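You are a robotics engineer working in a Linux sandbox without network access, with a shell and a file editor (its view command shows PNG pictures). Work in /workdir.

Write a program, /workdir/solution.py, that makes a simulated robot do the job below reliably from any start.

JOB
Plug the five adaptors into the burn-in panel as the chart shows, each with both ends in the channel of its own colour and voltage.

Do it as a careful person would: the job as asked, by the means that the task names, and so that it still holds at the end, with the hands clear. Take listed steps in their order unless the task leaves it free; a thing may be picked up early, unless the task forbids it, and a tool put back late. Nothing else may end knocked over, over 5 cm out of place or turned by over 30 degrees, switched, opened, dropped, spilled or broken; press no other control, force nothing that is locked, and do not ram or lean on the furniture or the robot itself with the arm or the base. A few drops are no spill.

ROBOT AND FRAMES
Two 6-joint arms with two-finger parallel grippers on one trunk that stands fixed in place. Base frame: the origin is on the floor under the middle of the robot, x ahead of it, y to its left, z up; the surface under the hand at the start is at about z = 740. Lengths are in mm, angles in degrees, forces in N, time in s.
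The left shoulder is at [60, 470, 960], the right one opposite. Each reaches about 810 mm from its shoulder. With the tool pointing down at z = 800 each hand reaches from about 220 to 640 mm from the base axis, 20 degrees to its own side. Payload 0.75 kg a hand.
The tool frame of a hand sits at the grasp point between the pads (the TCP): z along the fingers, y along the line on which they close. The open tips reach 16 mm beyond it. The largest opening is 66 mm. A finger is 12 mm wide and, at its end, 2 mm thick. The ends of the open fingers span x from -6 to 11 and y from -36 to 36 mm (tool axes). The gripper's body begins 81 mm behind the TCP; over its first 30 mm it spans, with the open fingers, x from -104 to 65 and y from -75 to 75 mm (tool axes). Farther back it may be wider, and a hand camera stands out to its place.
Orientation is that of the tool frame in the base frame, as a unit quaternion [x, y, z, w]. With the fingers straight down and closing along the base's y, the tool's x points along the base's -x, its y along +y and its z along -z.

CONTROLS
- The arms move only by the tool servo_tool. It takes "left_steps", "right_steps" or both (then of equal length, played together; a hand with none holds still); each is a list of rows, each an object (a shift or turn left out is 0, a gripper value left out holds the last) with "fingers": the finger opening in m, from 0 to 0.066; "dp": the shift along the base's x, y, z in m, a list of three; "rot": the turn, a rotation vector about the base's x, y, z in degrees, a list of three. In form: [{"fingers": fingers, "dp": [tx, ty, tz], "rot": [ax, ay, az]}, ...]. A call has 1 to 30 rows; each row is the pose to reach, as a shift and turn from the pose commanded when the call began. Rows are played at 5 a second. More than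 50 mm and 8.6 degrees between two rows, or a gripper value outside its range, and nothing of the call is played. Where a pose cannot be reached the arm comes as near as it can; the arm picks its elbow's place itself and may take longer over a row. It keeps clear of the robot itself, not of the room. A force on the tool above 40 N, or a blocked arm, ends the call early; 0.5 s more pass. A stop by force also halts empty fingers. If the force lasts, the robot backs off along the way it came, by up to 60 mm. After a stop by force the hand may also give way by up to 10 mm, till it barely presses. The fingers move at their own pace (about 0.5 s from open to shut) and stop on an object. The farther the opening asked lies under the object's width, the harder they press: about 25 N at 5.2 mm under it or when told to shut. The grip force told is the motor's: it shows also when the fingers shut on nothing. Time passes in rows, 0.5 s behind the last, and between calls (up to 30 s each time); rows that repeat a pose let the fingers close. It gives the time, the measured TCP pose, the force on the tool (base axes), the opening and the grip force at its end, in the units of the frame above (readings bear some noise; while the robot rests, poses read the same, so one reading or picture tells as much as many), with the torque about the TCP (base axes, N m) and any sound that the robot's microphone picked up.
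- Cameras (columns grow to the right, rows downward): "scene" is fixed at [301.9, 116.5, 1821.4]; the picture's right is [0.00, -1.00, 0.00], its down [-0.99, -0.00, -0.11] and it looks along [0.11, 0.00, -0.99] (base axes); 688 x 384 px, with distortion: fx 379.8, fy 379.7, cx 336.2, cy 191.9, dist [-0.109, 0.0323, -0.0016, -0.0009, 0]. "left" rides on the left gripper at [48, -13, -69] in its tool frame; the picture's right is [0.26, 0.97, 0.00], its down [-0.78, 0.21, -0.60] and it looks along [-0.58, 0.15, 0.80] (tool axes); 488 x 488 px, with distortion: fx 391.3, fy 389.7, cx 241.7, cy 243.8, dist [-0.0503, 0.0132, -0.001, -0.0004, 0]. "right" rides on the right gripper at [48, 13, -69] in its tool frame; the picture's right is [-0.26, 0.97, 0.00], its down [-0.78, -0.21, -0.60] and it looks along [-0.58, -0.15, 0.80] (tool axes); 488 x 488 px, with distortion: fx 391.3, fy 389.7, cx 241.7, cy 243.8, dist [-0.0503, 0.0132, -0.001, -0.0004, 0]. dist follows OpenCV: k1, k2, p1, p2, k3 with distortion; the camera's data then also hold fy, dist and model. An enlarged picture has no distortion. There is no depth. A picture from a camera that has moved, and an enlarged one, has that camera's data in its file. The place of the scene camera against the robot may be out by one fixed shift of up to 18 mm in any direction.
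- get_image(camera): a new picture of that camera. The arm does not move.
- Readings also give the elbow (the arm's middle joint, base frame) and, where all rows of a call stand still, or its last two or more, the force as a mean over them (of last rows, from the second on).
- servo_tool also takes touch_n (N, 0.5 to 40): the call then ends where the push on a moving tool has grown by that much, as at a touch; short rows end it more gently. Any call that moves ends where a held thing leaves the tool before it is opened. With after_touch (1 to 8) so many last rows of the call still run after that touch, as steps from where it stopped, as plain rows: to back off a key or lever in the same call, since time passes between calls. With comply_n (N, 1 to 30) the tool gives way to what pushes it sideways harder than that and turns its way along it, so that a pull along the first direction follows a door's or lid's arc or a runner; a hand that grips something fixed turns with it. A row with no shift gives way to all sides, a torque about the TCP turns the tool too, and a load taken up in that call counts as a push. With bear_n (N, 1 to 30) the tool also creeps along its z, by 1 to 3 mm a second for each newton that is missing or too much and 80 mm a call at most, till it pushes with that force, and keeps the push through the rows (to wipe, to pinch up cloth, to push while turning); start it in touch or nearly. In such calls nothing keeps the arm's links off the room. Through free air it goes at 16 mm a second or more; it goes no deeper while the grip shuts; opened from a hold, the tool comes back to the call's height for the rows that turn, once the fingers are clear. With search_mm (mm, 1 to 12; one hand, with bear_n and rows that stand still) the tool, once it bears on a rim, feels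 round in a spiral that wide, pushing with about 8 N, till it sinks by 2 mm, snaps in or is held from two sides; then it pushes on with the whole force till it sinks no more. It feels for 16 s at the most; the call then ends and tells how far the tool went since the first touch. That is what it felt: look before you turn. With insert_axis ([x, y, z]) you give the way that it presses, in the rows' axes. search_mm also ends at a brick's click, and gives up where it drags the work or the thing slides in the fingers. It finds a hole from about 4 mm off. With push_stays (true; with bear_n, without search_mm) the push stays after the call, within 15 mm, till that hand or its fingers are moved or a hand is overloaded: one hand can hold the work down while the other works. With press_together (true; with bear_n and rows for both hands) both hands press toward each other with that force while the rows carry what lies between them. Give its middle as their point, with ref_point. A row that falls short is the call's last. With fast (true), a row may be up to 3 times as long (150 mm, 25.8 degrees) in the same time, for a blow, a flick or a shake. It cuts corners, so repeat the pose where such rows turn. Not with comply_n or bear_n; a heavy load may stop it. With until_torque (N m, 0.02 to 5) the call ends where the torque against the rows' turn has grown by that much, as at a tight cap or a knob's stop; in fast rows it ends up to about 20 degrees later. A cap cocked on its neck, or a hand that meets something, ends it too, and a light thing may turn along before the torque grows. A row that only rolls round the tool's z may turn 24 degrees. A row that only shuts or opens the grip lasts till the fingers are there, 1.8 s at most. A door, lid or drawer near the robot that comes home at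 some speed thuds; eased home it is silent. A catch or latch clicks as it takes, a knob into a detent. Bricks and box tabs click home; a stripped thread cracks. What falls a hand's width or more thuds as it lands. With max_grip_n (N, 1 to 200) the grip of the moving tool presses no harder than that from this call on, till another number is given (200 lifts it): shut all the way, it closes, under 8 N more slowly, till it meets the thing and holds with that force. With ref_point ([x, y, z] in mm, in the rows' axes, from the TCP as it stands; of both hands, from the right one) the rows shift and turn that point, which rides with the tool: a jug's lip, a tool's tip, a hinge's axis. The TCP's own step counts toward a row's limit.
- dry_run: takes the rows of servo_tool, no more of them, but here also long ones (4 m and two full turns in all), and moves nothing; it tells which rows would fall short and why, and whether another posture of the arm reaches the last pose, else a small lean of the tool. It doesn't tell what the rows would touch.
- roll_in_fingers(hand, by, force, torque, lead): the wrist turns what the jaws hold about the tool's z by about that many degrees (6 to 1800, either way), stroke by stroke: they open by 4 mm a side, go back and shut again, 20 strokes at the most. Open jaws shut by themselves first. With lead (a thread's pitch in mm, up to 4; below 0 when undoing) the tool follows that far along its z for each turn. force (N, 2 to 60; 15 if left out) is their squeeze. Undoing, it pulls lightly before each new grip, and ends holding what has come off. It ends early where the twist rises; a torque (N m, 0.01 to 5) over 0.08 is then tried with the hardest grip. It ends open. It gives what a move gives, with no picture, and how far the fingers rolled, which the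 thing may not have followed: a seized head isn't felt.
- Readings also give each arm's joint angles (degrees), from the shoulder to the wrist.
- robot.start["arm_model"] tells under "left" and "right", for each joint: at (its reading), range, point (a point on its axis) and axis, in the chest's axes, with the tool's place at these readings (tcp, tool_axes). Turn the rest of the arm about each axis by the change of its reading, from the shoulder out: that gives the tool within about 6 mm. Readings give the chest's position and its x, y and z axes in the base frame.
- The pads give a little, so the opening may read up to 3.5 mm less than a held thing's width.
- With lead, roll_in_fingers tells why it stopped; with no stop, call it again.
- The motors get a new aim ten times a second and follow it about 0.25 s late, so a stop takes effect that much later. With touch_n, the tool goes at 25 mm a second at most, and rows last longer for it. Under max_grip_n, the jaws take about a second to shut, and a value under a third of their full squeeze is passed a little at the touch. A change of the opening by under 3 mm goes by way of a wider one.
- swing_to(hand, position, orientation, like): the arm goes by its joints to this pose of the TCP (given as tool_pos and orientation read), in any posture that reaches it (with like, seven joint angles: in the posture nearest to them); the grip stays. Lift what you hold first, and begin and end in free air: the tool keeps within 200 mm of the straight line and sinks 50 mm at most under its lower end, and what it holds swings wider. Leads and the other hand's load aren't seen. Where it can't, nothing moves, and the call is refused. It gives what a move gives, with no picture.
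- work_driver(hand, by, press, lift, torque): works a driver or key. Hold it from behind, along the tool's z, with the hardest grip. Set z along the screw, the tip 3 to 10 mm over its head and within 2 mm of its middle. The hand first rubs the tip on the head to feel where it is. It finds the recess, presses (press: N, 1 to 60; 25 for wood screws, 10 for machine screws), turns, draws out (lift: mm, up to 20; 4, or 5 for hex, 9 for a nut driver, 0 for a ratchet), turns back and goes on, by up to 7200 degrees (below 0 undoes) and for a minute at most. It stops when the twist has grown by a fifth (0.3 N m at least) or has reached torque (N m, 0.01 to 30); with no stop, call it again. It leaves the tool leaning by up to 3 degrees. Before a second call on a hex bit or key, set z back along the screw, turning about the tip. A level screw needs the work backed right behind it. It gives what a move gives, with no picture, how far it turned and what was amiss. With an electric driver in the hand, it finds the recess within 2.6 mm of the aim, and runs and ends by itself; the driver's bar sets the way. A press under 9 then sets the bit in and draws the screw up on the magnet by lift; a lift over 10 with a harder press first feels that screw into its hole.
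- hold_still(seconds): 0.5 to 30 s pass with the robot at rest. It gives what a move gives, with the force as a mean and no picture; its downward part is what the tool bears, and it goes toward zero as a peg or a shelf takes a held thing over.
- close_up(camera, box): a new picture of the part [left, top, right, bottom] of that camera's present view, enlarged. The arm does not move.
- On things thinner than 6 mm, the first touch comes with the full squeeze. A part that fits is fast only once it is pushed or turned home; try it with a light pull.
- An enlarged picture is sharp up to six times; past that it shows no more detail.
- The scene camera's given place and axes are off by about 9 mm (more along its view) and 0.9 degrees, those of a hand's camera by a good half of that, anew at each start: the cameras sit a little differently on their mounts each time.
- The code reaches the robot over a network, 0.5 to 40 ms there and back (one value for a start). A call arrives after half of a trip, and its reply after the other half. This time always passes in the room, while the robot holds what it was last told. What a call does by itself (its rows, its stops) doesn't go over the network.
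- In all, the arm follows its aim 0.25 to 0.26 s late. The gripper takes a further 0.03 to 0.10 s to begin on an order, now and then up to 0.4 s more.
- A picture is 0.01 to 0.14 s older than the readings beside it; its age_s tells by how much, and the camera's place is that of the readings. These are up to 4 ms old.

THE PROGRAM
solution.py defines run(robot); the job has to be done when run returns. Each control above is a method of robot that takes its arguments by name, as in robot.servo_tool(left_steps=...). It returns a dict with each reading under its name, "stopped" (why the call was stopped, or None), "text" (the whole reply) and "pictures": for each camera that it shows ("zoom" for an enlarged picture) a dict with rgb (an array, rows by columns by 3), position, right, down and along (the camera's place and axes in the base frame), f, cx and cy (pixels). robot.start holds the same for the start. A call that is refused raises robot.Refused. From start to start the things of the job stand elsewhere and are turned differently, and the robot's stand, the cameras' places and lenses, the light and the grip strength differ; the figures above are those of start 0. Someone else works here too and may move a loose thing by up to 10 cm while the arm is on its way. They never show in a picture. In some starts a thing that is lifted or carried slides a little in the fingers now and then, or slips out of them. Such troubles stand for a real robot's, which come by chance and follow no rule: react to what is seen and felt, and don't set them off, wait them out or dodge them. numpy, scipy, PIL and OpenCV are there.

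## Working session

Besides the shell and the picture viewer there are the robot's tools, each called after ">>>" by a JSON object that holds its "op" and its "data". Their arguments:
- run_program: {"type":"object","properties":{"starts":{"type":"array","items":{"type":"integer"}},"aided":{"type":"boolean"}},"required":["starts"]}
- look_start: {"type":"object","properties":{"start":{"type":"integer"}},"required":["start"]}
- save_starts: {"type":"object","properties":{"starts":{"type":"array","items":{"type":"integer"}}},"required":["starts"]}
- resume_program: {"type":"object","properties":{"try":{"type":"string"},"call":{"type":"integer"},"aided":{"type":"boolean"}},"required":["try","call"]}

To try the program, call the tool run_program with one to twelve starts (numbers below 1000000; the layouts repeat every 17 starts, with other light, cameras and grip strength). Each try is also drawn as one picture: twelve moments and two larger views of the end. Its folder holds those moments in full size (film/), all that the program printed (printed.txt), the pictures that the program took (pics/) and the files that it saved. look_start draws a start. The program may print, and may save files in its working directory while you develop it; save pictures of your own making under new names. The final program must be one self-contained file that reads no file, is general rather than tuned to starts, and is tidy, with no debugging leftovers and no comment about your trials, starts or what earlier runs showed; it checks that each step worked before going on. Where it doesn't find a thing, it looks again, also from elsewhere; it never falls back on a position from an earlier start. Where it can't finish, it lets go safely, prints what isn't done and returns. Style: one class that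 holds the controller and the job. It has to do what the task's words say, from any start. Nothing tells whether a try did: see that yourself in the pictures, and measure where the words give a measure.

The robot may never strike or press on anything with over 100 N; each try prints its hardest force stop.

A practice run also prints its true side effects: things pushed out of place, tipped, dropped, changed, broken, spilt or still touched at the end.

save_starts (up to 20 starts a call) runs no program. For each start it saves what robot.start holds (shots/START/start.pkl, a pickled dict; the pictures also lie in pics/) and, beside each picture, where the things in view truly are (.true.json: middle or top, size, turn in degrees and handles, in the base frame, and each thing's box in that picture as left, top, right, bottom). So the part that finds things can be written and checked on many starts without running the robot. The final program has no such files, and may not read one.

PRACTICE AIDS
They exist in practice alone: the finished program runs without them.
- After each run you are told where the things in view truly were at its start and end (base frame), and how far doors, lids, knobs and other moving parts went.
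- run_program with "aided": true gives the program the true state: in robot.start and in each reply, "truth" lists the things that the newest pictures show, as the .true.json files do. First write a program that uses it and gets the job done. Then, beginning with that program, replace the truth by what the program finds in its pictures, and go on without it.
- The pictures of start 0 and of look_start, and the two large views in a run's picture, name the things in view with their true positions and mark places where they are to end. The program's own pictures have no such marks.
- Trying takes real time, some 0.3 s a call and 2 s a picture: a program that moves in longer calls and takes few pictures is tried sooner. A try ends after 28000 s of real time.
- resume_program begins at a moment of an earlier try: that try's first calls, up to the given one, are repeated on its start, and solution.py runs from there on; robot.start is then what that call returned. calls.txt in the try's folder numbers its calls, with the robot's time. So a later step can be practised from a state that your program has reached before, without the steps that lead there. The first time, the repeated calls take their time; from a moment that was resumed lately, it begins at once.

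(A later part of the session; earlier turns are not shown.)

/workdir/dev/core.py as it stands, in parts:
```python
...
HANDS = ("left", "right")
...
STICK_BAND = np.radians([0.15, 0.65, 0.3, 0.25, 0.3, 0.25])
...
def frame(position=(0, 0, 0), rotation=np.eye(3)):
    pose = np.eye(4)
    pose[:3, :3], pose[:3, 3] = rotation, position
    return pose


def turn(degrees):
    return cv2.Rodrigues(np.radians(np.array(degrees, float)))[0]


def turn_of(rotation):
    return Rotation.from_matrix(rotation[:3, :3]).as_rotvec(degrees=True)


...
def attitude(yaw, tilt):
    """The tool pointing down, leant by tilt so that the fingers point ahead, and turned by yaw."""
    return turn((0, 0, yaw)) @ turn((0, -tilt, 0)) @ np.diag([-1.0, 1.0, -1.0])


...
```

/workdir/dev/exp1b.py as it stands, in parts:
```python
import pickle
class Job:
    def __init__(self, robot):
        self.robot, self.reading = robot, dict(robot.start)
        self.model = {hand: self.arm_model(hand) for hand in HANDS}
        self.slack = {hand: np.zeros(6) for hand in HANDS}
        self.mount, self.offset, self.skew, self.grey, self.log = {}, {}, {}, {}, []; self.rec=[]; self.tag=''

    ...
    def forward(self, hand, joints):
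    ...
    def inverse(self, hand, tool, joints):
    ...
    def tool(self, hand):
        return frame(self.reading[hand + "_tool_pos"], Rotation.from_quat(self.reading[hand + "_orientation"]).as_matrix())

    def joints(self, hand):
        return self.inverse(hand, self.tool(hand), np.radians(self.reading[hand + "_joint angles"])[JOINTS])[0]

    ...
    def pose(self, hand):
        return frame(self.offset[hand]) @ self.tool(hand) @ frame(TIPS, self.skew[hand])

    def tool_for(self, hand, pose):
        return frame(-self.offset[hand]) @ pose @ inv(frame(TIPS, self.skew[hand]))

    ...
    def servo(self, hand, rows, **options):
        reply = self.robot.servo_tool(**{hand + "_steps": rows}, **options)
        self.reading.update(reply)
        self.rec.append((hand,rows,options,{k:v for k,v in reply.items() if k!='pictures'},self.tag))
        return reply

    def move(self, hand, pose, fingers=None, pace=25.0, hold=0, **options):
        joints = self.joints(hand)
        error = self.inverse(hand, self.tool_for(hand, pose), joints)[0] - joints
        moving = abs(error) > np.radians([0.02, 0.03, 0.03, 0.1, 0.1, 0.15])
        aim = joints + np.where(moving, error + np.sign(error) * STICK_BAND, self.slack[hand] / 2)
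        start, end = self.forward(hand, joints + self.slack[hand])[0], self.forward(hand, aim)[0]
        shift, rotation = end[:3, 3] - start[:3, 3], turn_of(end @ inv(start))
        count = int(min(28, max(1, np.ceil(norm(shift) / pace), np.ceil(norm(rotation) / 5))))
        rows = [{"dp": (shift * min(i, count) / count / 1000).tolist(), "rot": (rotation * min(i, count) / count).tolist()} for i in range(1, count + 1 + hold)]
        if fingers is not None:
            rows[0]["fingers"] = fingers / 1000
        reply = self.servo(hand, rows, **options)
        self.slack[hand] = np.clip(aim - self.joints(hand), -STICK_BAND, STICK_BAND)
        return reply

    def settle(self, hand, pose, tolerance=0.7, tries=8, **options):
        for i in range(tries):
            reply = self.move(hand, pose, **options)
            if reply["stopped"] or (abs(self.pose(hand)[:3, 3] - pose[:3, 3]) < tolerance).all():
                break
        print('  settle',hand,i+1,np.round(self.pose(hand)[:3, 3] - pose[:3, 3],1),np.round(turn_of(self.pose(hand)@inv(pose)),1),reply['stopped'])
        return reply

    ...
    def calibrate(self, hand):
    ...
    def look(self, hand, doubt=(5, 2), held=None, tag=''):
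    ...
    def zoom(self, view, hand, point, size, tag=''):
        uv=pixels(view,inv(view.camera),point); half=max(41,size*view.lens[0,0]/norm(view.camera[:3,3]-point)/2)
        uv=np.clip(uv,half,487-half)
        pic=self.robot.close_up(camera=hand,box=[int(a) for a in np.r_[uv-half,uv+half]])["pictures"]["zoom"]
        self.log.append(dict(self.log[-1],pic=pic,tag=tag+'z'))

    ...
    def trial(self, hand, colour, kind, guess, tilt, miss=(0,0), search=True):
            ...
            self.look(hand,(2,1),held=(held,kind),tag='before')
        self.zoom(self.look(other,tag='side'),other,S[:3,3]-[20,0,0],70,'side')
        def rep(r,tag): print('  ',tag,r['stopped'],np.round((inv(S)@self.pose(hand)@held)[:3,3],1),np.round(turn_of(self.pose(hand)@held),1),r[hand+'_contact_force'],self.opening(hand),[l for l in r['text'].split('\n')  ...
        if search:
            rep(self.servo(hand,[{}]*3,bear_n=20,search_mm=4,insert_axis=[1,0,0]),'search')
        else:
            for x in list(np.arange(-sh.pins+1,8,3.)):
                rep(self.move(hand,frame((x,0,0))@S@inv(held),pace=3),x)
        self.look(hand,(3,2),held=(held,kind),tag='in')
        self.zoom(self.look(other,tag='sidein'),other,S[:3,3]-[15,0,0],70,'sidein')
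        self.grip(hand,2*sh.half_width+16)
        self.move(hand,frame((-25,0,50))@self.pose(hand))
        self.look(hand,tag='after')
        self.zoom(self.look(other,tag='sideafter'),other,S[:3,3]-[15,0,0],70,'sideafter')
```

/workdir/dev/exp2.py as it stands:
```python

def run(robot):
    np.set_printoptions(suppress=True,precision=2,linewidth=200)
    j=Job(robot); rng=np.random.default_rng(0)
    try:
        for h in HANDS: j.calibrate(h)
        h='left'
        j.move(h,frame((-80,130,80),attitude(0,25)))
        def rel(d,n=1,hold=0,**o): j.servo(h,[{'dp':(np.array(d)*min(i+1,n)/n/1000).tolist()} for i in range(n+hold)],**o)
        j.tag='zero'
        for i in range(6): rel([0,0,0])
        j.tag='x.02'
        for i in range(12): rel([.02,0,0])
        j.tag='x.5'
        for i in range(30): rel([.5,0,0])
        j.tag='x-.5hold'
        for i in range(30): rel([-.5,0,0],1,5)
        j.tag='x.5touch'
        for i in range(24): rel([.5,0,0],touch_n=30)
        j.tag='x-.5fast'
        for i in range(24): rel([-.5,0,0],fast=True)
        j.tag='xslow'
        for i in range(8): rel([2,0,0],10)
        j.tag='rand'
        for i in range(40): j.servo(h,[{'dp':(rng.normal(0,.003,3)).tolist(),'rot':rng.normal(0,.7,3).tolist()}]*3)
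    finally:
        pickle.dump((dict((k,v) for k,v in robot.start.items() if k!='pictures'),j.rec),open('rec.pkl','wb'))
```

```bash
cd /workdir/dev; cat > an3.py <<'E'
exec(open('core.py').read()); exec(open('exp1b.py').read())
import glob,sys
np.set_printoptions(suppress=True,precision=2,linewidth=220)
def load(pre):
    d=sorted(glob.glob('../runs/'+pre+'*'))[-1]
    start,rec=pickle.load(open(d+'/rec.pkl','rb'))
    j=Job(SimpleNamespace(start=start)); cmd={h:j.tool(h) for h in HANDS}; out=[]
    for h,rows,o,r,tag in rec:
        j.reading.update(r); last=rows[-1]
        cmd[h]=frame(cmd[h][:3,3]+1000*np.array(last.get('dp',[0,0,0])),turn(last.get('rot',[0,0,0]))@cmd[h][:3,:3])
        if r['stopped']: cmd[h]=j.tool(h)
        q=j.joints(h); qc=j.inverse(h,cmd[h],q)[0]; J=j.forward(h,q)[1]
        tau=-J.T@np.r_[np.array(r[h+'_contact_force'])/1000,r[h+'_torque']]
        out.append(SimpleNamespace(tag=tag,q=np.degrees(q),qc=np.degrees(qc),tau=tau,p=j.tool(h)[:3,3],pc=cmd[h][:3,3],F=np.array(r[h+'_contact_force']),t=r['time'],J=J,r=r))
    return j,out
if __name__=='__main__':
    j,out=load(sys.argv[1]); o0=out[0]
    for o in out[:int(sys.argv[2])]: print('%-9s'%o.tag,o.pc-o0.pc,o.p-o0.pc,'dq',o.q-o0.q,'lag',o.qc-o.q,'tau',o.tau)
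E
python an3.py 010 80 | cut -c1-200
```

```text
          [0. 0. 0.] [-6.63  1.1  -0.39] dq [0. 0. 0. 0. 0. 0.] lag [-0.4   0.77 -1.39  0.52  0.32 -0.45] tau [-0.01  0.42 -0.44 -0.02 -0.32  0.03]
zero      [0. 0. 0.] [-6.53  1.   -0.99] dq [-0.01  0.09 -0.   -0.08 -0.1  -0.03] lag [-0.39  0.67 -1.39  0.6   0.43 -0.42] tau [ 0.14  0.18 -0.63 -0.04 -0.4   0.01]
zero      [0. 0. 0.] [-6.43  1.1  -1.09] dq [-0.03  0.11 -0.   -0.08 -0.12 -0.03] lag [-0.37  0.66 -1.38  0.61  0.45 -0.41] tau [-0.39  0.32 -0.57 -0.12 -0.3   0.01]
zero      [0. 0. 0.] [-6.33  1.1  -1.09] dq [-0.04  0.12 -0.02 -0.07 -0.12 -0.06] lag [-0.36  0.64 -1.36  0.6   0.44 -0.39] tau [ 0.21  0.02 -0.76  0.   -0.48  0.06]
zero      [0. 0. 0.] [-6.33  1.1  -1.09] dq [-0.03  0.13 -0.04 -0.09 -0.09  0.08] lag [-0.37  0.64 -1.35  0.62  0.41 -0.53] tau [ 0.34  0.66 -0.27  0.04 -0.42 -0.  ]
zero      [0. 0. 0.] [-6.23  1.1  -1.09] dq [-0.04  0.14 -0.05 -0.08 -0.08  0.06] lag [-0.36  0.63 -1.33  0.6   0.41 -0.51] tau [ 0.51  0.71  0.03  0.14 -0.3   0.03]
zero      [0. 0. 0.] [-6.23  1.1  -1.09] dq [-0.04  0.14 -0.05 -0.08 -0.08  0.06] lag [-0.36  0.63 -1.33  0.6   0.41 -0.51] tau [ 0.04  0.84  0.21  0.02 -0.13 -0.02]
x.02      [0.02 0.   0.  ] [-6.13  1.1  -1.19] dq [-0.05  0.17 -0.07 -0.09 -0.1   0.06] lag [-0.36  0.6  -1.32  0.61  0.42 -0.51] tau [-0.28  0.65 -0.06 -0.   -0.16  0.05]
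x.02      [0.04 0.   0.  ] [-6.13  1.2  -1.19] dq [-0.06  0.16 -0.06 -0.09 -0.11  0.05] lag [-0.35  0.61 -1.34  0.62  0.43 -0.51] tau [-0.02  0.62 -0.22  0.06 -0.27  0.07]
x.02      [0.06 0.   0.  ] [-6.03  1.2  -1.19] dq [-0.07  0.17 -0.08 -0.07 -0.1   0.03] lag [-0.34  0.61 -1.32  0.61  0.43 -0.49] tau [-0.23  0.82  0.06  0.03 -0.15  0.04]
x.02      [0.08 0.   0.  ] [-6.03  1.2  -1.19] dq [-0.07  0.17 -0.08 -0.07 -0.1   0.03] lag [-0.34  0.61 -1.33  0.61  0.43 -0.49] tau [ 0.02  0.24 -0.83 -0.03 -0.49  0.05]
x.02      [0.1 0.  0. ] [-6.03  1.2  -1.29] dq [-0.07  0.18 -0.07 -0.09 -0.12  0.05] lag [-0.34  0.6  -1.33  0.63  0.44 -0.52] tau [ 0.2   0.36 -0.07  0.09 -0.19  0.06]
x.02      [0.12 0.   0.  ] [-5.83  1.3  -1.29] dq [-0.1   0.2  -0.1  -0.07 -0.12  0.  ] lag [-0.31  0.58 -1.31  0.61  0.45 -0.47] tau [ 0.23  0.65  0.16  0.13 -0.19  0.06]
x.02      [0.14 0.   0.  ] [-5.83  1.3  -1.29] dq [-0.1   0.2  -0.1  -0.07 -0.12  0.  ] lag [-0.31  0.59 -1.32  0.61  0.45 -0.48] tau [-0.24  0.48 -0.14 -0.07 -0.14 -0.01]
x.02      [0.16 0.   0.  ] [-5.73  1.3  -1.29] dq [-0.11  0.21 -0.12 -0.06 -0.12 -0.02] lag [-0.31  0.58 -1.3   0.6   0.45 -0.46] tau [-0.04  0.43 -0.44 -0.02 -0.34  0.04]
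x.02      [0.18 0.   0.  ] [-5.73  1.3  -1.39] dq [-0.11  0.22 -0.11 -0.08 -0.13  0.  ] lag [-0.31  0.57 -1.31  0.62  0.46 -0.48] tau [-0.35  0.33 -0.22 -0.07 -0.12  0.  ]
x.02      [0.2 0.  0. ] [-5.73  1.3  -1.39] dq [-0.11  0.22 -0.11 -0.08 -0.13  0.  ] lag [-0.31  0.57 -1.31  0.62  0.46 -0.49] tau [ 0.01  0.34 -0.3  -0.01 -0.25  0.03]
x.02      [0.22 0.   0.  ] [-5.63  1.4  -1.39] dq [-0.13  0.22 -0.12 -0.07 -0.14 -0.03] lag [-0.29  0.57 -1.31  0.62  0.47 -0.46] tau [ 0.06  0.83  0.06  0.05 -0.22  0.03]
x.02      [0.24 0.   0.  ] [-5.63  1.4  -1.49] dq [-0.13  0.24 -0.12 -0.08 -0.15 -0.01] lag [-0.29  0.56 -1.32  0.64  0.48 -0.49] tau [-0.28  0.1  -0.11 -0.04 -0.    0.03]
x.5       [0.74 0.   0.  ] [-5.63  1.4  -1.49] dq [-0.12  0.25 -0.13 -0.1  -0.12  0.13] lag [-0.35  0.6  -1.4   0.72  0.47 -0.73] tau [-0.03  0.36 -0.34  0.05 -0.28  0.09]
x.5       [1.24 0.   0.  ] [-5.53  1.5  -1.49] dq [-0.14  0.25 -0.14 -0.09 -0.13  0.1 ] lag [-0.37  0.66 -1.49  0.77  0.49 -0.8 ] tau [-0.12  0.36 -0.11 -0.07 -0.14 -0.02]
x.5       [1.74 0.   0.  ] [-5.73  1.6  -1.69] dq [-0.15  0.27 -0.16  0.11 -0.05  0.01] lag [-0.4   0.69 -1.56  0.62  0.44 -0.82] tau [ 0.03 -0.02 -1.19 -0.16 -0.53 -0.03]
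x.5       [2.24 0.   0.  ] [-5.13  2.1  -1.59] dq [-0.27  0.28 -0.21  0.19 -0.07 -0.17] lag [-0.33  0.74 -1.61  0.6   0.47 -0.74] tau [-0.07 -0.55 -1.79 -0.22 -0.68 -0.01]
x.5       [2.74 0.   0.  ] [-5.03  2.1  -1.49] dq [-0.28  0.28 -0.24  0.22 -0.05 -0.22] lag [-0.36  0.79 -1.69  0.63  0.47 -0.8 ] tau [-0.26 -0.3  -1.45 -0.22 -0.52 -0.01]
x.5       [3.24 0.   0.  ] [-4.23  1.5  -1.39] dq [-0.28  0.4  -0.48  0.35  0.05 -0.35] lag [-0.41  0.73 -1.55  0.57  0.39 -0.77] tau [ 0.28  0.06 -1.29 -0.15 -0.63 -0.04]
x.5       [3.74 0.   0.  ] [-3.93  2.1  -1.49] dq [-0.38  0.4  -0.45  0.36 -0.02 -0.45] lag [-0.35  0.78 -1.67  0.62  0.47 -0.77] tau [-0.61 -0.31 -1.71 -0.35 -0.57 -0.03]
x.5       [4.24 0.   0.  ] [-3.53  2.1  -2.59] dq [-0.4   0.64 -0.62  0.4   0.07 -0.5 ] lag [-0.38  0.6  -1.6   0.64  0.4  -0.82] tau [ 0.15 -0.3  -1.42 -0.19 -0.64 -0.04]
x.5       [4.74 0.   0.  ] [-2.93  2.8  -2.59] dq [-0.54  0.66 -0.64  0.46  0.02 -0.69] lag [-0.28  0.64 -1.68  0.64  0.47 -0.74] tau [-0.09 -0.39 -1.44 -0.21 -0.6  -0.03]
x.5       [5.24 0.   0.  ] [-2.43  2.5  -2.29] dq [-0.58  0.67 -0.75  0.66  0.   -0.79] lag [-0.28  0.69 -1.67  0.5   0.51 -0.74] tau [-0.34 -0.23 -1.42 -0.27 -0.52 -0.05]
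x.5       [5.74 0.   0.  ] [-1.03  2.   -2.19] dq [-0.61  0.84 -1.02  0.57  0.02 -0.77] lag [-0.29  0.58 -1.5   0.65  0.5  -0.87] tau [-0.07 -0.2  -1.68 -0.28 -0.7  -0.07]
x.5       [6.24 0.   0.  ] [-0.93  1.9  -2.09] dq [-0.61  0.84 -1.06  0.6   0.05 -0.8 ] lag [-0.34  0.63 -1.56  0.68  0.49 -0.94] tau [-0.24 -0.31 -1.69 -0.24 -0.67  0.01]
x.5       [6.74 0.   0.  ] [-0.83  1.9  -2.09] dq [-0.67  0.82 -1.02  0.72 -0.08 -0.92] lag [-0.32  0.7  -1.69  0.62  0.64 -0.92] tau [-0.22 -0.2  -1.49 -0.25 -0.61 -0.05]
x.5       [7.24 0.   0.  ] [-0.03  2.4  -1.99] dq [-0.78  0.91 -1.24  1.01  0.13 -1.34] lag [-0.25  0.68 -1.57  0.4   0.45 -0.6 ] tau [-0.14 -0.51 -1.51 -0.23 -0.52 -0.03]
x.5       [7.74 0.   0.  ] [ 0.27  2.3  -1.79] dq [-0.81  0.87 -1.19  0.9  -0.04 -1.25] lag [-0.26  0.77 -1.72  0.56  0.64 -0.8 ] tau [-0.06 -0.09 -1.38 -0.22 -0.6  -0.04]
x.5       [8.24 0.   0.  ] [ 0.37  2.2  -1.79] dq [-0.81  0.89 -1.23  0.92 -0.03 -1.26] lag [-0.31  0.8  -1.79  0.61  0.64 -0.89] tau [ 0.07  0.01 -1.32 -0.16 -0.62 -0.02]
x.5       [8.74 0.   0.  ] [ 1.27  1.7  -0.89] dq [-0.82  0.91 -1.5   1.19  0.18 -1.58] lag [-0.33  0.84 -1.61  0.4   0.46 -0.67] tau [-0.02 -0.33 -1.86 -0.27 -0.77 -0.05]
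x.5       [9.24 0.   0.  ] [ 1.77  2.2  -0.89] dq [-0.88  0.96 -1.59  1.14  0.28 -1.63] lag [-0.32  0.85 -1.63  0.51  0.37 -0.73] tau [ 0.33 -0.51 -1.88 -0.2  -0.87 -0.05]
x.5       [9.74 0.   0.  ] [ 1.97  2.1  -0.99] dq [-0.89  1.   -1.63  1.15  0.29 -1.64] lag [-0.36  0.86 -1.68  0.56  0.39 -0.82] tau [-0.21 -0.16 -1.4  -0.25 -0.56 -0.04]
x.5       [10.24  0.    0.  ] [ 2.67  1.8  -1.69] dq [-0.94  1.22 -1.87  1.39  0.33 -1.91] lag [-0.34  0.71 -1.55  0.37  0.36 -0.65] tau [-0.1  -0.38 -1.85 -0.29 -0.78 -0.06]
x.5       [10.74  0.    0.  ] [ 2.87  1.7  -1.59] dq [-0.91  1.22 -1.85  1.16  0.27 -1.68] lag [-0.41  0.77 -1.67  0.67  0.44 -0.99] tau [ 0.02  0.3  -0.8  -0.13 -0.45 -0.04]
x.5       [11.24  0.    0.  ] [ 2.97  1.7  -1.59] dq [-0.92  1.23 -1.87  1.17  0.28 -1.7 ] lag [-0.45  0.81 -1.75  0.72  0.45 -1.07] tau [-0.07  0.18 -1.18 -0.18 -0.59 -0.03]
x.5       [11.74  0.    0.  ] [ 3.47  2.1  -1.59] dq [-1.02  1.25 -1.91  1.23  0.26 -1.84] lag [-0.39  0.84 -1.81  0.72  0.5  -1.03] tau [ 0.15 -0.15 -1.22 -0.18 -0.59 -0.07]
x.5       [12.24  0.    0.  ] [ 4.27  1.4  -1.69] dq [-1.05  1.38 -2.11  1.42  0.21 -2.03] lag [-0.41  0.77 -1.71  0.59  0.57 -0.94] tau [ 0.18  0.14 -1.26 -0.14 -0.65 -0.04]
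x.5       [12.74  0.    0.  ] [ 4.57  1.8  -1.69] dq [-1.07  1.41 -2.17  1.35  0.31 -2.02] lag [-0.42  0.8  -1.75  0.72  0.48 -1.05] tau [-0.02 -0.41 -1.75 -0.25 -0.74 -0.04]
x.5       [13.24  0.    0.  ] [ 5.97  2.4  -1.69] dq [-1.27  1.53 -2.37  1.51  0.31 -2.36] lag [-0.27  0.74 -1.66  0.62  0.51 -0.81] tau [ 0.12 -0.1  -1.45 -0.14 -0.67  0.  ]
x.5       [13.74  0.    0.  ] [ 6.17  2.4  -1.69] dq [-1.29  1.55 -2.41  1.54  0.31 -2.4 ] lag [-0.29  0.78 -1.72  0.65  0.52 -0.87] tau [-0.17 -0.26 -1.47 -0.25 -0.61 -0.05]
x.5       [14.24  0.    0.  ] [ 6.77  1.8  -1.99] dq [-1.31  1.67 -2.54  1.67  0.22 -2.52] lag [-0.31  0.71 -1.68  0.58  0.63 -0.85] tau [-0.16  0.22 -1.09 -0.18 -0.49 -0.04]
x.5       [14.74  0.    0.  ] [ 6.87  1.8  -1.99] dq [-1.32  1.68 -2.56  1.69  0.22 -2.54] lag [-0.34  0.76 -1.76  0.62  0.65 -0.93] tau [ 0.37  0.13 -1.24 -0.11 -0.66 -0.04]
x.5       [15.24  0.    0.  ] [ 7.47  1.5  -2.09] dq [-1.28  1.82 -2.77  1.64  0.4  -2.51] lag [-0.42  0.68 -1.65  0.73  0.5  -1.06] tau [ 0.1  -0.18 -1.27 -0.14 -0.56 -0.01]
x-.5hold  [14.74  0.    0.  ] [ 7.67  1.5  -1.99] dq [-1.35  1.8  -2.76  1.79  0.28 -2.68] lag [-0.31  0.64 -1.56  0.52  0.59 -0.8 ] tau [-0.17 -0.15 -0.93 -0.13 -0.37 -0.01]
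x-.5hold  [14.24  0.    0.  ] [ 7.87  1.5  -1.99] dq [-1.31  1.86 -2.87  1.68  0.46 -2.48] lag [-0.31  0.52 -1.35  0.57  0.39 -0.9 ] tau [ 0.09  0.37 -0.52 -0.1  -0.35 -0.07]
x-.5hold  [13.74  0.    0.  ] [ 7.97  1.5  -1.99] dq [-1.32  1.87 -2.89  1.69  0.46 -2.5 ] lag [-0.26  0.46 -1.23  0.5   0.37 -0.78] tau [-0.05  0.76  0.   -0.05 -0.14 -0.04]
x-.5hold  [13.24  0.    0.  ] [ 8.27  1.5  -1.99] dq [-1.35  1.9  -2.94  1.75  0.44 -2.7 ] lag [-0.18  0.37 -1.08  0.38  0.37 -0.47] tau [-0.45  0.61  0.79 -0.01  0.33 -0.03]
x-.5hold  [12.74  0.    0.  ] [ 8.27  1.6  -2.09] dq [-1.36  1.9  -2.92  1.73  0.42 -2.69] lag [-0.13  0.31 -1.    0.34  0.37 -0.38] tau [-0.22  0.28  0.3  -0.01  0.14 -0.  ]
x-.5hold  [12.24  0.    0.  ] [ 8.27  1.8  -2.19] dq [-1.37  1.87 -2.8   1.46  0.26 -2.54] lag [-0.08  0.28 -1.02  0.55  0.51 -0.43] tau [0.04 0.5  0.63 0.09 0.17 0.01]
x-.5hold  [11.74  0.    0.  ] [ 8.17  1.9  -2.29] dq [-1.36  1.92 -2.89  1.6   0.46 -2.69] lag [-0.05  0.18 -0.82  0.35  0.29 -0.18] tau [0.52 0.67 0.89 0.25 0.15 0.05]
x-.5hold  [11.24  0.    0.  ] [ 8.07  2.   -2.49] dq [-1.36  1.92 -2.85  1.55  0.42 -2.64] lag [-0.01  0.11 -0.76  0.34  0.31 -0.13] tau [0.18 0.11 0.29 0.12 0.09 0.04]
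x-.5hold  [10.74  0.    0.  ] [ 7.27  2.4  -2.99] dq [-1.37  1.89 -2.7   1.64  0.37 -2.7 ] lag [ 0.04  0.09 -0.82  0.18  0.34  0.04] tau [0.24 0.44 0.93 0.19 0.3  0.04]
x-.5hold  [10.24  0.    0.  ] [ 7.07  2.5  -3.09] dq [-1.37  1.87 -2.64  1.6   0.34 -2.65] lag [ 0.08  0.05 -0.77  0.17  0.35  0.09] tau [-0.19  0.14  0.69  0.05  0.31 -0.  ]
x-.5hold  [9.74 0.   0.  ] [ 6.87  2.8  -3.29] dq [-1.32  1.9  -2.64  1.39  0.48 -2.21] lag [ 0.08 -0.03 -0.68  0.32  0.2  -0.25] tau [ 0.1   0.54  0.85  0.08  0.24 -0.04]
x-.5hold  [9.24 0.   0.  ] [ 6.67  3.2  -3.39] dq [-1.35  1.86 -2.54  1.34  0.41 -2.18] lag [ 0.15 -0.05 -0.68  0.3   0.24 -0.17] tau [-0.17  0.32  1.24  0.13  0.54  0.02]
x-.5hold  [8.74 0.   0.  ] [ 5.27  4.1  -4.89] dq [-1.36  1.9  -2.31  1.42  0.4  -2.22] lag [ 0.2  -0.15 -0.8   0.16  0.24 -0.03] tau [0.15 0.47 1.37 0.21 0.46 0.03]
x-.5hold  [8.24 0.   0.  ] [ 4.87  4.3  -5.19] dq [-1.3   1.91 -2.25  1.21  0.46 -1.99] lag [ 0.19 -0.22 -0.77  0.31  0.16 -0.16] tau [ 0.05 -0.23  1.01  0.14  0.48  0.02]
x-.5hold  [7.74 0.   0.  ] [ 4.67  4.4  -4.99] dq [-1.3   1.85 -2.2   1.22  0.47 -2.  ] lag [ 0.23 -0.21 -0.72  0.24  0.13 -0.05] tau [-0.    0.08  1.13  0.16  0.46  0.03]
x-.5hold  [7.24 0.   0.  ] [ 4.27  4.6  -5.29] dq [-1.34  1.8  -2.03  1.22  0.26 -1.98] lag [ 0.31 -0.22 -0.78  0.18  0.32  0.03] tau [ 0.2  -0.13  1.17  0.21  0.51  0.05]
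x-.5hold  [6.74 0.   0.  ] [ 2.97  5.4  -6.39] dq [-1.26  1.83 -1.81  0.93  0.34 -1.64] lag [ 0.27 -0.3  -0.9   0.41  0.22 -0.2 ] tau [ 0.01 -0.28  1.16  0.18  0.57  0.05]
x-.5hold  [6.24 0.   0.  ] [ 2.77  5.4  -6.39] dq [-1.24  1.8  -1.77  0.91  0.33 -1.6 ] lag [ 0.3  -0.33 -0.84  0.37  0.21 -0.14] tau [-0.01  0.1   1.43  0.2   0.64  0.02]
x-.5hold  [5.74 0.   0.  ] [ 2.57  5.3  -6.29] dq [-1.21  1.77 -1.75  0.9   0.35 -1.57] lag [ 0.31 -0.36 -0.77  0.32  0.18 -0.07] tau [-0.06  0.2   1.15  0.14  0.47  0.02]
x-.5hold  [5.24 0.   0.  ] [ 1.87  4.2  -6.29] dq [-1.06  1.75 -1.71  0.94  0.29 -1.44] lag [ 0.21 -0.39 -0.71  0.22  0.21 -0.1 ] tau [-0.09 -0.13  1.33  0.13  0.7   0.  ]
x-.5hold  [4.74 0.   0.  ] [ 1.97  4.3  -6.19] dq [-1.04  1.73 -1.66  0.67  0.25 -1.06] lag [ 0.23 -0.43 -0.66  0.43  0.24 -0.37] tau [-0.05 -0.34  0.84  0.07  0.44 -0.01]
x-.5hold  [4.24 0.   0.  ] [ 1.77  4.3  -6.19] dq [-1.03  1.71 -1.62  0.64  0.24 -1.02] lag [ 0.26 -0.46 -0.6   0.39  0.23 -0.31] tau [ 0.25 -0.21  0.84  0.16  0.34  0.01]
x-.5hold  [3.74 0.   0.  ] [ 0.77  4.4  -6.69] dq [-0.98  1.67 -1.46  0.72  0.21 -1.01] lag [ 0.26 -0.49 -0.66  0.26  0.24 -0.21] tau [-0.24  0.09  1.18  0.12  0.55  0.02]
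x-.5hold  [3.24 0.   0.  ] [ 0.57  4.4  -6.59] dq [-0.95  1.61 -1.34  0.45  0.1  -0.83] lag [ 0.26 -0.48 -0.68  0.47  0.34 -0.29] tau [ 0.31 -0.12  1.32  0.24  0.57  0.04]
x-.5hold  [2.74 0.   0.  ] [-0.73  4.6  -7.29] dq [-0.84  1.6  -1.16  0.34  0.16 -0.63] lag [ 0.2  -0.52 -0.76  0.51  0.26 -0.39] tau [-0.02 -0.63  1.07  0.16  0.63  0.05]
x-.5hold  [2.24 0.   0.  ] [-1.23  4.8  -7.29] dq [-0.82  1.53 -1.04  0.28  0.12 -0.54] lag [ 0.22 -0.51 -0.79  0.52  0.28 -0.37] tau [-0.2  -0.81  0.8   0.09  0.6   0.04]
x-.5hold  [1.74 0.   0.  ] [-1.83  5.   -6.99] dq [-0.79  1.4  -0.9   0.25  0.12 -0.49] lag [ 0.24 -0.44 -0.82  0.48  0.26 -0.32] tau [-0.17 -0.04  1.65  0.2   0.77  0.03]
x-.5hold  [1.24 0.   0.  ] [-2.13  5.3  -7.39] dq [-0.81  1.4  -0.79  0.14  0.03 -0.37] lag [ 0.3  -0.5  -0.84  0.53  0.34 -0.33] tau [-0.42 -0.88  0.93  0.01  0.69  0.01]
x-.5hold  [0.74 0.   0.  ] [-3.03  5.8  -7.09] dq [-0.79  1.22 -0.56  0.07 -0.01 -0.28] lag [ 0.32 -0.37 -0.98  0.54  0.36 -0.32] tau [-0.16 -0.19  1.56  0.16  0.78  0.01]
x-.5hold  [0.24 0.   0.  ] [-3.73  5.1  -7.29] dq [-0.64  1.23 -0.51 -0.03  0.   -0.04] lag [ 0.22 -0.43 -0.92  0.59  0.33 -0.46] tau [ 0.01 -0.66  0.85  0.13  0.51  0.03]
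x.5touch  [0.74 0.   0.  ] [-3.73  5.1  -7.29] dq [-0.64  1.23 -0.51 -0.03  0.   -0.04] lag [ 0.17 -0.38 -1.02  0.65  0.35 -0.56] tau [-0.02 -0.56  0.73  0.1   0.5   0.02]
```

```bash
cd /workdir/dev; python - <<'E'
from an3 import *
j,out=load('010'); o0=out[0]
for a,o in zip(out[78:],out[79:]): 
    if o.tag!='rand' or 0: print('%-8s'%o.tag,'%.1f'%(o.t-a.t),o.p-a.p,'dq',o.q-a.q,'lag',o.qc-o.q,o.F)
R=[(o.q-a.q,o.qc-o.q,o.qc-a.q) for a,o in zip(out,out[1:]) if o.tag=='rand']
R=np.array(R)
for k in range(6):
    up=R[:,0,k]>.15; dn=R[:,0,k]<-.15
    print(k,up.sum(),R[up,1,k].mean().round(2),R[up,1,k].std().round(3),dn.sum(),R[dn,1,k].mean().round(2),R[dn,1,k].std().round(3))
E
```

```text
x.5touch 0.7 [0. 0. 0.] dq [0. 0. 0. 0. 0. 0.] lag [ 0.17 -0.38 -1.02  0.65  0.35 -0.56] [ 3.1 -1.6 -2.4]
x.5touch 0.7 [-0.1 -0.1  0.1] dq [ 0.02 -0.02  0.    0.01  0.02  0.01] lag [ 0.11 -0.31 -1.12  0.7   0.34 -0.67] [ 0.9 -0.9 -3. ]
x.5touch 0.8 [-0.1 -0.1  0. ] dq [ 0.03  0.   -0.01 -0.03  0.04  0.16] lag [ 0.03 -0.25 -1.21  0.79  0.32 -0.94] [ 0.6 -0.3 -2.3]
x.5touch 0.7 [0.  0.  0.1] dq [-0.03  0.   -0.08  0.3   0.1  -0.31] lag [ 0.02 -0.2  -1.24  0.55  0.24 -0.73] [ 0.7  0.7 -2.4]
x.5touch 0.7 [-0.1  0.   0. ] dq [ 0.01 -0.01  0.02 -0.01 -0.    0.02] lag [-0.03 -0.13 -1.35  0.62  0.26 -0.86] [-1.8  0.5 -2.3]
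x.5touch 0.7 [ 0.1 -0.1  0.2] dq [-0.05 -0.04  0.01  0.15 -0.1  -0.15] lag [-0.03 -0.03 -1.47  0.53  0.37 -0.81] [-2.2  0.4 -1.7]
x.5touch 0.8 [ 0.6 -0.5  0.6] dq [ 0.04  0.01 -0.13 -0.1   0.07  0.09] lag [-0.12  0.02 -1.44  0.69  0.32 -1.  ] [-2.9  1.  -0.3]
x.5touch 0.7 [ 0.2 -0.1  0.2] dq [-0.    0.   -0.06  0.06  0.04 -0.07] lag [-0.15  0.07 -1.48  0.69  0.3  -1.03] [-1.2  0.9 -1.1]
x.5touch 0.7 [ 0.3 -0.3  0.3] dq [-0.05 -0.02 -0.04  0.21 -0.09 -0.34] lag [-0.15  0.15 -1.53  0.54  0.4  -0.8 ] [-2.6  1.7 -0.4]
x.5touch 0.7 [0.2 0.  0.1] dq [-0.02  0.01 -0.04  0.04  0.02 -0.06] lag [-0.17  0.2  -1.59  0.55  0.4  -0.84] [-2.8  0.5 -0.6]
x.5touch 0.8 [ 0.4 -0.6  0.6] dq [-0.02 -0.03 -0.11  0.28 -0.01 -0.39] lag [-0.2   0.29 -1.58  0.33  0.43 -0.55] [-3.1  1.7 -0.9]
x.5touch 0.7 [ 0.2 -0.1  0.2] dq [ 0.03 -0.01  0.02 -0.22 -0.04  0.22] lag [-0.27  0.36 -1.69  0.61  0.49 -0.87] [-2.2  1.5 -0.5]
x.5touch 0.7 [ 0.6 -0.4  0.6] dq [-0.    0.02 -0.19  0.18  0.14 -0.21] lag [-0.31  0.4  -1.6   0.49  0.37 -0.76] [-2.9  1.8  0.4]
x.5touch 0.7 [ 2.1 -1.5  2.1] dq [ 0.01 -0.05 -0.34 -0.06 -0.04  0.01] lag [-0.36  0.5  -1.37  0.61  0.43 -0.88] [-3.5  1.8  0.6]
x.5touch 0.8 [0.1 0.  0. ] dq [-0.01  0.01 -0.02  0.01  0.   -0.02] lag [-0.39  0.55 -1.45  0.66  0.44 -0.96] [-1.7  1.8  0.9]
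x.5touch 0.7 [0.3 0.5 0.1] dq [-0.12 -0.   -0.07  0.33  0.06 -0.42] lag [-0.31  0.61 -1.48  0.39  0.4  -0.65] [-3.5  2.3  0.7]
x.5touch 0.7 [ 0.7 -0.5  0.3] dq [ 0.03  0.06 -0.14 -0.14  0.03  0.13] lag [-0.39  0.6  -1.44  0.59  0.39 -0.88] [-4.4  2.6  0.2]
x.5touch 0.7 [0.2 0.  0.1] dq [-0.02  0.01 -0.04  0.04  0.02 -0.06] lag [-0.41  0.65 -1.49  0.61  0.39 -0.92] [-4.7  1.8  1.3]
x.5touch 0.8 [0.6 0.7 0.2] dq [-0.14 -0.01 -0.03  0.1  -0.02 -0.22] lag [-0.32  0.72 -1.57  0.57  0.43 -0.8 ] [-4.3  2.3  1.7]
x.5touch 0.7 [ 0.6 -0.5  0.2] dq [-0.04  0.05 -0.14  0.22 -0.04 -0.22] lag [-0.32  0.73 -1.53  0.41  0.48 -0.68] [-4.5  2.  -0.6]
x.5touch 0.7 [0.4 0.3 0.1] dq [-0.07  0.01 -0.04  0.06 -0.   -0.13] lag [-0.29  0.78 -1.58  0.41  0.5  -0.65] [-4.4  1.3  0.8]
x.5touch 0.7 [0.1 0.1 0.2] dq [-0.02 -0.02 -0.01  0.05  0.02 -0.07] lag [-0.31  0.86 -1.67  0.42  0.5  -0.68] [-3.4  2.2  1.6]
x.5touch 0.8 [0.4 0.3 0.1] dq [-0.07  0.01 -0.04  0.06 -0.   -0.13] lag [-0.28  0.91 -1.73  0.42  0.52 -0.66] [-4.7  1.9  0.9]
x.5touch 0.7 [0.1 0.  0. ] dq [-0.01  0.01 -0.02  0.01  0.   -0.02] lag [-0.31  0.95 -1.81  0.47  0.54 -0.74] [-4.5  1.6  1. ]
x-.5fast 0.7 [ 0.6  0.3 -1.5] dq [-0.07  0.29 -0.16 -0.01  0.01 -0.04] lag [-0.2   0.6  -1.55  0.42  0.51 -0.59] [-3.7  3.1  1.8]
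x-.5fast 0.7 [ 0.2 -0.1  0.1] dq [ 0.02  0.    0.02 -0.24 -0.06  0.24] lag [-0.18  0.55 -1.47  0.6   0.55 -0.73] [-0.5  0.8  1.4]
x-.5fast 0.8 [0.1 0.  0. ] dq [-0.01  0.01 -0.02  0.01  0.   -0.02] lag [-0.13  0.48 -1.35  0.53  0.52 -0.6 ] [-1.4  0.3  1.4]
x-.5fast 0.7 [0.1 0.1 0. ] dq [ 0.03  0.03 -0.06 -0.1   0.13  0.08] lag [-0.12  0.39 -1.19  0.56  0.37 -0.58] [ 1.  -1.8  0.1]
x-.5fast 0.7 [0. 0. 0.] dq [0. 0. 0. 0. 0. 0.] lag [-0.08  0.33 -1.09  0.5   0.35 -0.48] [ 0.5 -0.7  1.2]
x-.5fast 0.7 [-0.1  0.  -0.1] dq [ 0.01  0.    0.02 -0.03 -0.02  0.04] lag [-0.04  0.27 -1.01  0.47  0.35 -0.41] [ 0.9 -0.8 -0.9]
x-.5fast 0.8 [0.  0.1 0. ] dq [-0.01 -0.01  0.01 -0.   -0.01 -0.01] lag [ 0.01  0.22 -0.93  0.41  0.34 -0.3 ] [ 1.3 -2.  -0.3]
x-.5fast 0.7 [-0.4  0.4 -0.3] dq [-0.02 -0.04  0.14 -0.11 -0.1   0.11] lag [ 0.07  0.2  -0.97  0.46  0.42 -0.31] [2.5 0.  0.7]
x-.5fast 0.7 [-0.1  0.  -0.1] dq [ 0.01  0.    0.02 -0.03 -0.02  0.04] lag [ 0.1   0.14 -0.89  0.42  0.42 -0.25] [ 2.8 -0.7  0.1]
x-.5fast 0.7 [-0.7  0.5 -0.6] dq [ 0.03  0.02  0.08 -0.04  0.1   0.17] lag [ 0.12  0.06 -0.88  0.41  0.3  -0.32] [ 2.1 -2.6 -0.2]
x-.5fast 0.8 [-0.1  0.  -0.1] dq [ 0.01  0.    0.02 -0.03 -0.02  0.04] lag [ 0.15  0.01 -0.8   0.37  0.3  -0.25] [ 2.9 -1.3  0.1]
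x-.5fast 0.7 [-0.1  0.   0. ] dq [ 0.01 -0.01  0.02 -0.01 -0.    0.02] lag [ 0.19 -0.04 -0.72  0.33  0.28 -0.17] [ 2.8 -1.  -0.6]
x-.5fast 0.7 [-0.2  0.4 -0.2] dq [-0.03 -0.03  0.1  -0.06 -0.07  0.05] lag [ 0.26 -0.07 -0.72  0.33  0.34 -0.11] [ 2.3 -1.6 -0.2]
x-.5fast 0.7 [-0.7  0.7 -0.7] dq [-0.01  0.01  0.13 -0.04  0.03  0.04] lag [ 0.32 -0.14 -0.75  0.31  0.29 -0.05] [ 1.9 -2.2 -1.1]
x-.5fast 0.8 [-0.9  0.4 -0.7] dq [ 0.05  0.02  0.1  -0.01  0.11  0.17] lag [ 0.31 -0.22 -0.75  0.26  0.16 -0.12] [ 4.1 -1.8 -0.8]
x-.5fast 0.7 [-0.1  0.   0. ] dq [ 0.01 -0.01  0.02 -0.01 -0.    0.02] lag [ 0.34 -0.26 -0.67  0.22  0.15 -0.04] [ 3.9 -1.5 -0.7]
x-.5fast 0.7 [-0.7 -0.2 -0.5] dq [ 0.09  0.01  0.13 -0.17 -0.07  0.26] lag [ 0.3  -0.32 -0.69  0.32  0.21 -0.19] [ 3.6 -1.9 -0.9]
x-.5fast 0.7 [-0.1  0.   0. ] dq [ 0.01 -0.01  0.02 -0.01 -0.    0.02] lag [ 0.34 -0.37 -0.62  0.27  0.19 -0.11] [ 4.2 -1.8 -1.7]
x-.5fast 0.8 [0. 0. 0.] dq [0. 0. 0. 0. 0. 0.] lag [ 0.38 -0.42 -0.52  0.21  0.18 -0.01] [ 3.7 -2.5 -1.5]
x-.5fast 0.7 [-1.7 -0.1 -0.9] dq [ 0.17 -0.02  0.23 -0.16  0.02  0.21] lag [ 0.26 -0.46 -0.65  0.32  0.14 -0.12] [ 4.7 -2.4 -2.9]
x-.5fast 0.7 [-0.3  0.1 -0.1] dq [-0.02 -0.01  0.    0.23  0.05 -0.22] lag [ 0.32 -0.51 -0.55  0.03  0.07  0.2 ] [ 5.2 -2.7 -2.5]
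x-.5fast 0.7 [-1.2  0.2 -0.1] dq [ 0.08 -0.13  0.27 -0.17 -0.08  0.25] lag [ 0.28 -0.43 -0.72  0.14  0.13  0.06] [ 4.1 -2.3 -1.8]
x-.5fast 0.8 [-0.1  0.   0. ] dq [ 0.01 -0.01  0.02 -0.01 -0.    0.02] lag [ 0.31 -0.47 -0.64  0.09  0.12  0.14] [ 4.8 -2.5 -1.8]
x-.5fast 0.7 [-0.4 -0.4  0.4] dq [ 0.09 -0.07  0.01  0.03  0.08  0.04] lag [ 0.27 -0.46 -0.56 -0.    0.02  0.21] [ 3.9 -2.1 -2.8]
xslow    2.5 [-0.2  0.  -0.1] dq [-0.   -0.06  0.17 -0.22 -0.24  0.25] lag [ 0.1  -0.18 -1.12  0.46  0.33 -0.46] [ 2.9 -1.3 -2.3]
xslow    2.5 [-0.2 -0.2  0.1] dq [ 0.04 -0.02  0.01 -0.    0.03  0.04] lag [-0.12  0.06 -1.52  0.71  0.38 -0.92] [-0.4 -0.2 -2.1]
xslow    2.6 [ 1.4 -1.1  1.5] dq [-0.06 -0.05 -0.28  0.39 -0.03 -0.55] lag [-0.23  0.34 -1.65  0.56  0.48 -0.78] [-2.5  1.8 -0.3]
xslow    2.5 [ 1.9 -1.1  1.3] dq [-0.05  0.07 -0.44  0.29  0.13 -0.37] lag [-0.35  0.5  -1.61  0.51  0.42 -0.82] [-3.2  1.2  0. ]
xslow    2.5 [ 3.3 -0.7  2.3] dq [-0.23  0.02 -0.55  0.39  0.04 -0.64] lag [-0.29  0.71 -1.46  0.36  0.46 -0.59] [-4.   2.7  1. ]
xslow    2.5 [ 1.2  0.5 -0.2] dq [-0.17  0.12 -0.16  0.11 -0.03 -0.25] lag [-0.3   0.82 -1.7   0.49  0.57 -0.75] [-4.6  1.9  0.7]
xslow    2.6 [ 2.3 -0.4 -0.5] dq [-0.15  0.36 -0.5   0.2   0.06 -0.35] lag [-0.32  0.69 -1.61  0.53  0.59 -0.81] [-3.8  1.7  1.4]
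xslow    2.5 [ 1.5 -0.4 -0.1] dq [-0.07  0.26 -0.47  0.36  0.28 -0.57] lag [-0.41  0.66 -1.55  0.42  0.4  -0.65] [-3.6  2.1  0.4]
0 7 0.19 0.098 10 -0.3 0.125
1 3 0.76 0.081 9 -0.48 0.1
2 16 -0.86 0.129 6 -1.69 0.111
3 16 0.98 0.583 22 1.09 0.573
4 13 0.6 0.123 23 0.41 0.26
5 23 -0.88 0.6 16 -1.22 0.589
```

```bash
cd /workdir/dev; python - <<'E'
s=open('exp1b.py').read()
a=s.index('    def move(self'); b=s.index('    def settle(')
s=s[:a]+'''    def move(self, hand, pose, fingers=None, pace=25.0, push=None, **options):
        joints, band = self.joints(hand), self.band[hand]
        error = self.inverse(hand, self.tool_for(hand, pose), joints)[0] - joints
        way = np.sign(error) * (abs(error) > np.radians([0.02, 0.03, 0.03, 0.1, 0.1, 0.15]))
        aim = joints + np.where(way != 0, error + way * band, np.clip(self.slack[hand], -band, band) / 2)
        if push is not None:
            aim = aim + self.forward(hand, joints)[1][:3].T @ [push, 0, 0] / STIFFNESS
        start, end = self.forward(hand, joints + self.slack[hand])[0], self.forward(hand, aim)[0]
        shift, rotation = end[:3, 3] - start[:3, 3], turn_of(end @ inv(start))
        count = int(min(28, max(1, np.ceil(norm(shift) / pace), np.ceil(norm(rotation) / 5))))
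        rows = [{"dp": (shift * i / count / 1000).tolist(), "rot": (rotation * i / count).tolist()} for i in range(1, count + 1)]
        if fingers is not None:
            rows[0]["fingers"] = fingers / 1000
        reply = self.servo(hand, rows, **options)
        moved, lag = self.joints(hand) - joints, aim - self.joints(hand)
        slid = np.sign(moved) * (abs(moved) > np.radians([0.06, 0.08, 0.1, 0.3, 0.25, 0.3]))
        if reply["stopped"]:
            self.slack[hand] = 0 * lag
        elif push is not None:
            self.slack[hand] = lag
        else:
            if norm(shift) < 25:
                band += 0.2 * (np.clip(slid * lag, 0.3 * STICK_BAND, 2 * STICK_BAND) - band) * (slid * self.way[hand] < 0)
            self.slack[hand] = np.where(slid != 0, slid * band, np.clip(lag, -1.2 * band, 1.2 * band))
        self.way[hand] = np.where(slid != 0, slid, self.way[hand])
        return reply

'''+s[b:]
s=s.replace("self.rec=[];","self.rec=[]; self.band={h:STICK_BAND.copy() for h in HANDS}; self.way={h:np.zeros(6) for h in HANDS};")
s=s.replace("import pickle\n","import pickle\nSTICK_BAND=np.radians([.24,.62,.42,.25,.25,.25]); STIFFNESS=np.array([3,3,2.9,1,1,1])*57300.\n")
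s=s.replace("print('  settle',","if self.verbose: print('  settle',").replace("self.rec=[];","self.rec=[]; self.verbose=True;")
a=s.index("        def rep(r,tag)"); b=s.index("        self.look(hand,(3,2)")
s=s[:a]+'''        def at(): return (inv(S)@self.pose(hand)@held)[:3,3]+[sh.pins,0,0]
        def to(x,y=0,z=0): return S@frame((x-sh.pins,y,z))@inv(held)
        rng=np.random.default_rng(1); self.verbose=False; self.pokes=[]
        for n in range(40):
            y,z=rng.uniform(-1.5,1.5,2)*(1 if n<24 else .4)
            self.tag='hover'
            self.move(hand,to(-6,y,z)); self.settle(hand,to(-5,y,z),1.5,4)
            tr=[at()]
            for x,f in ((-3,None),(-1.5,None),(0,0),(1.5,1),(3,3)):
                self.tag='poke'; r=self.move(hand,to(x,y,z),push=f); tr.append(at())
            print('poke',np.round([y,z],1),*np.round(tr,1),r[hand+'_contact_force'])
            if n>=24 and tr[-1][0]>2.5: break
        print('band',np.degrees(self.band[hand]))
        self.zoom(self.look(other,tag='sidein'),other,S[:3,3]-[15,0,0],70,'sidein')
        if tr[-1][0]<=2.5: return
        y,z=at()[1:]
        for f in (3,6,9,12,15,18,21,24,28):
            self.tag='push'; r=self.move(hand,to(min(at()[0]+3,sh.pins+1),y,z),push=f,pace=4); print('push',f,at(),turn_of(self.pose(hand)@held),r[hand+'_contact_force'],r['stopped'])
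        self.zoom(self.look(other,tag='sidein'),other,S[:3,3]-[15,0,0],70,'sidein')
        self.move(hand,self.pose(hand),push=0,pace=5); print('rest',at(),self.reading[hand+'_contact_force']); self.verbose=True; self.tag=''
'''+s[b:]
s=s.replace("        self.zoom(self.look(other,tag='sideafter'),other,S[:3,3]-[15,0,0],70,'sideafter')","        self.zoom(self.look(other,tag='sideafter'),other,S[:3,3]-[15,0,0],70,'sideafter')\n        self.move(other,frame((-200,-350,200),attitude(0,0)))")
open('exp1c.py','w').write(s)
open('exp2.py','w').write('''
def run(robot):
    np.set_printoptions(suppress=True,precision=1,linewidth=200)
    j=Job(robot)
    try:
        for h in HANDS: j.calibrate(h)
        j.trial('left','black','mains',(473,62),25)
        j.trial('left','black','load',(479,11),30)
    finally:
        pickle.dump((dict((k,v) for k,v in robot.start.items() if k!='pictures'),j.rec),open('rec.pkl','wb'))
        pickle.dump(j.log,open('log.pkl','wb'))
        print('\\n'*60)
''')
E
cat core.py exp1c.py exp2.py > ../solution.py
```

```text
(no output)
```

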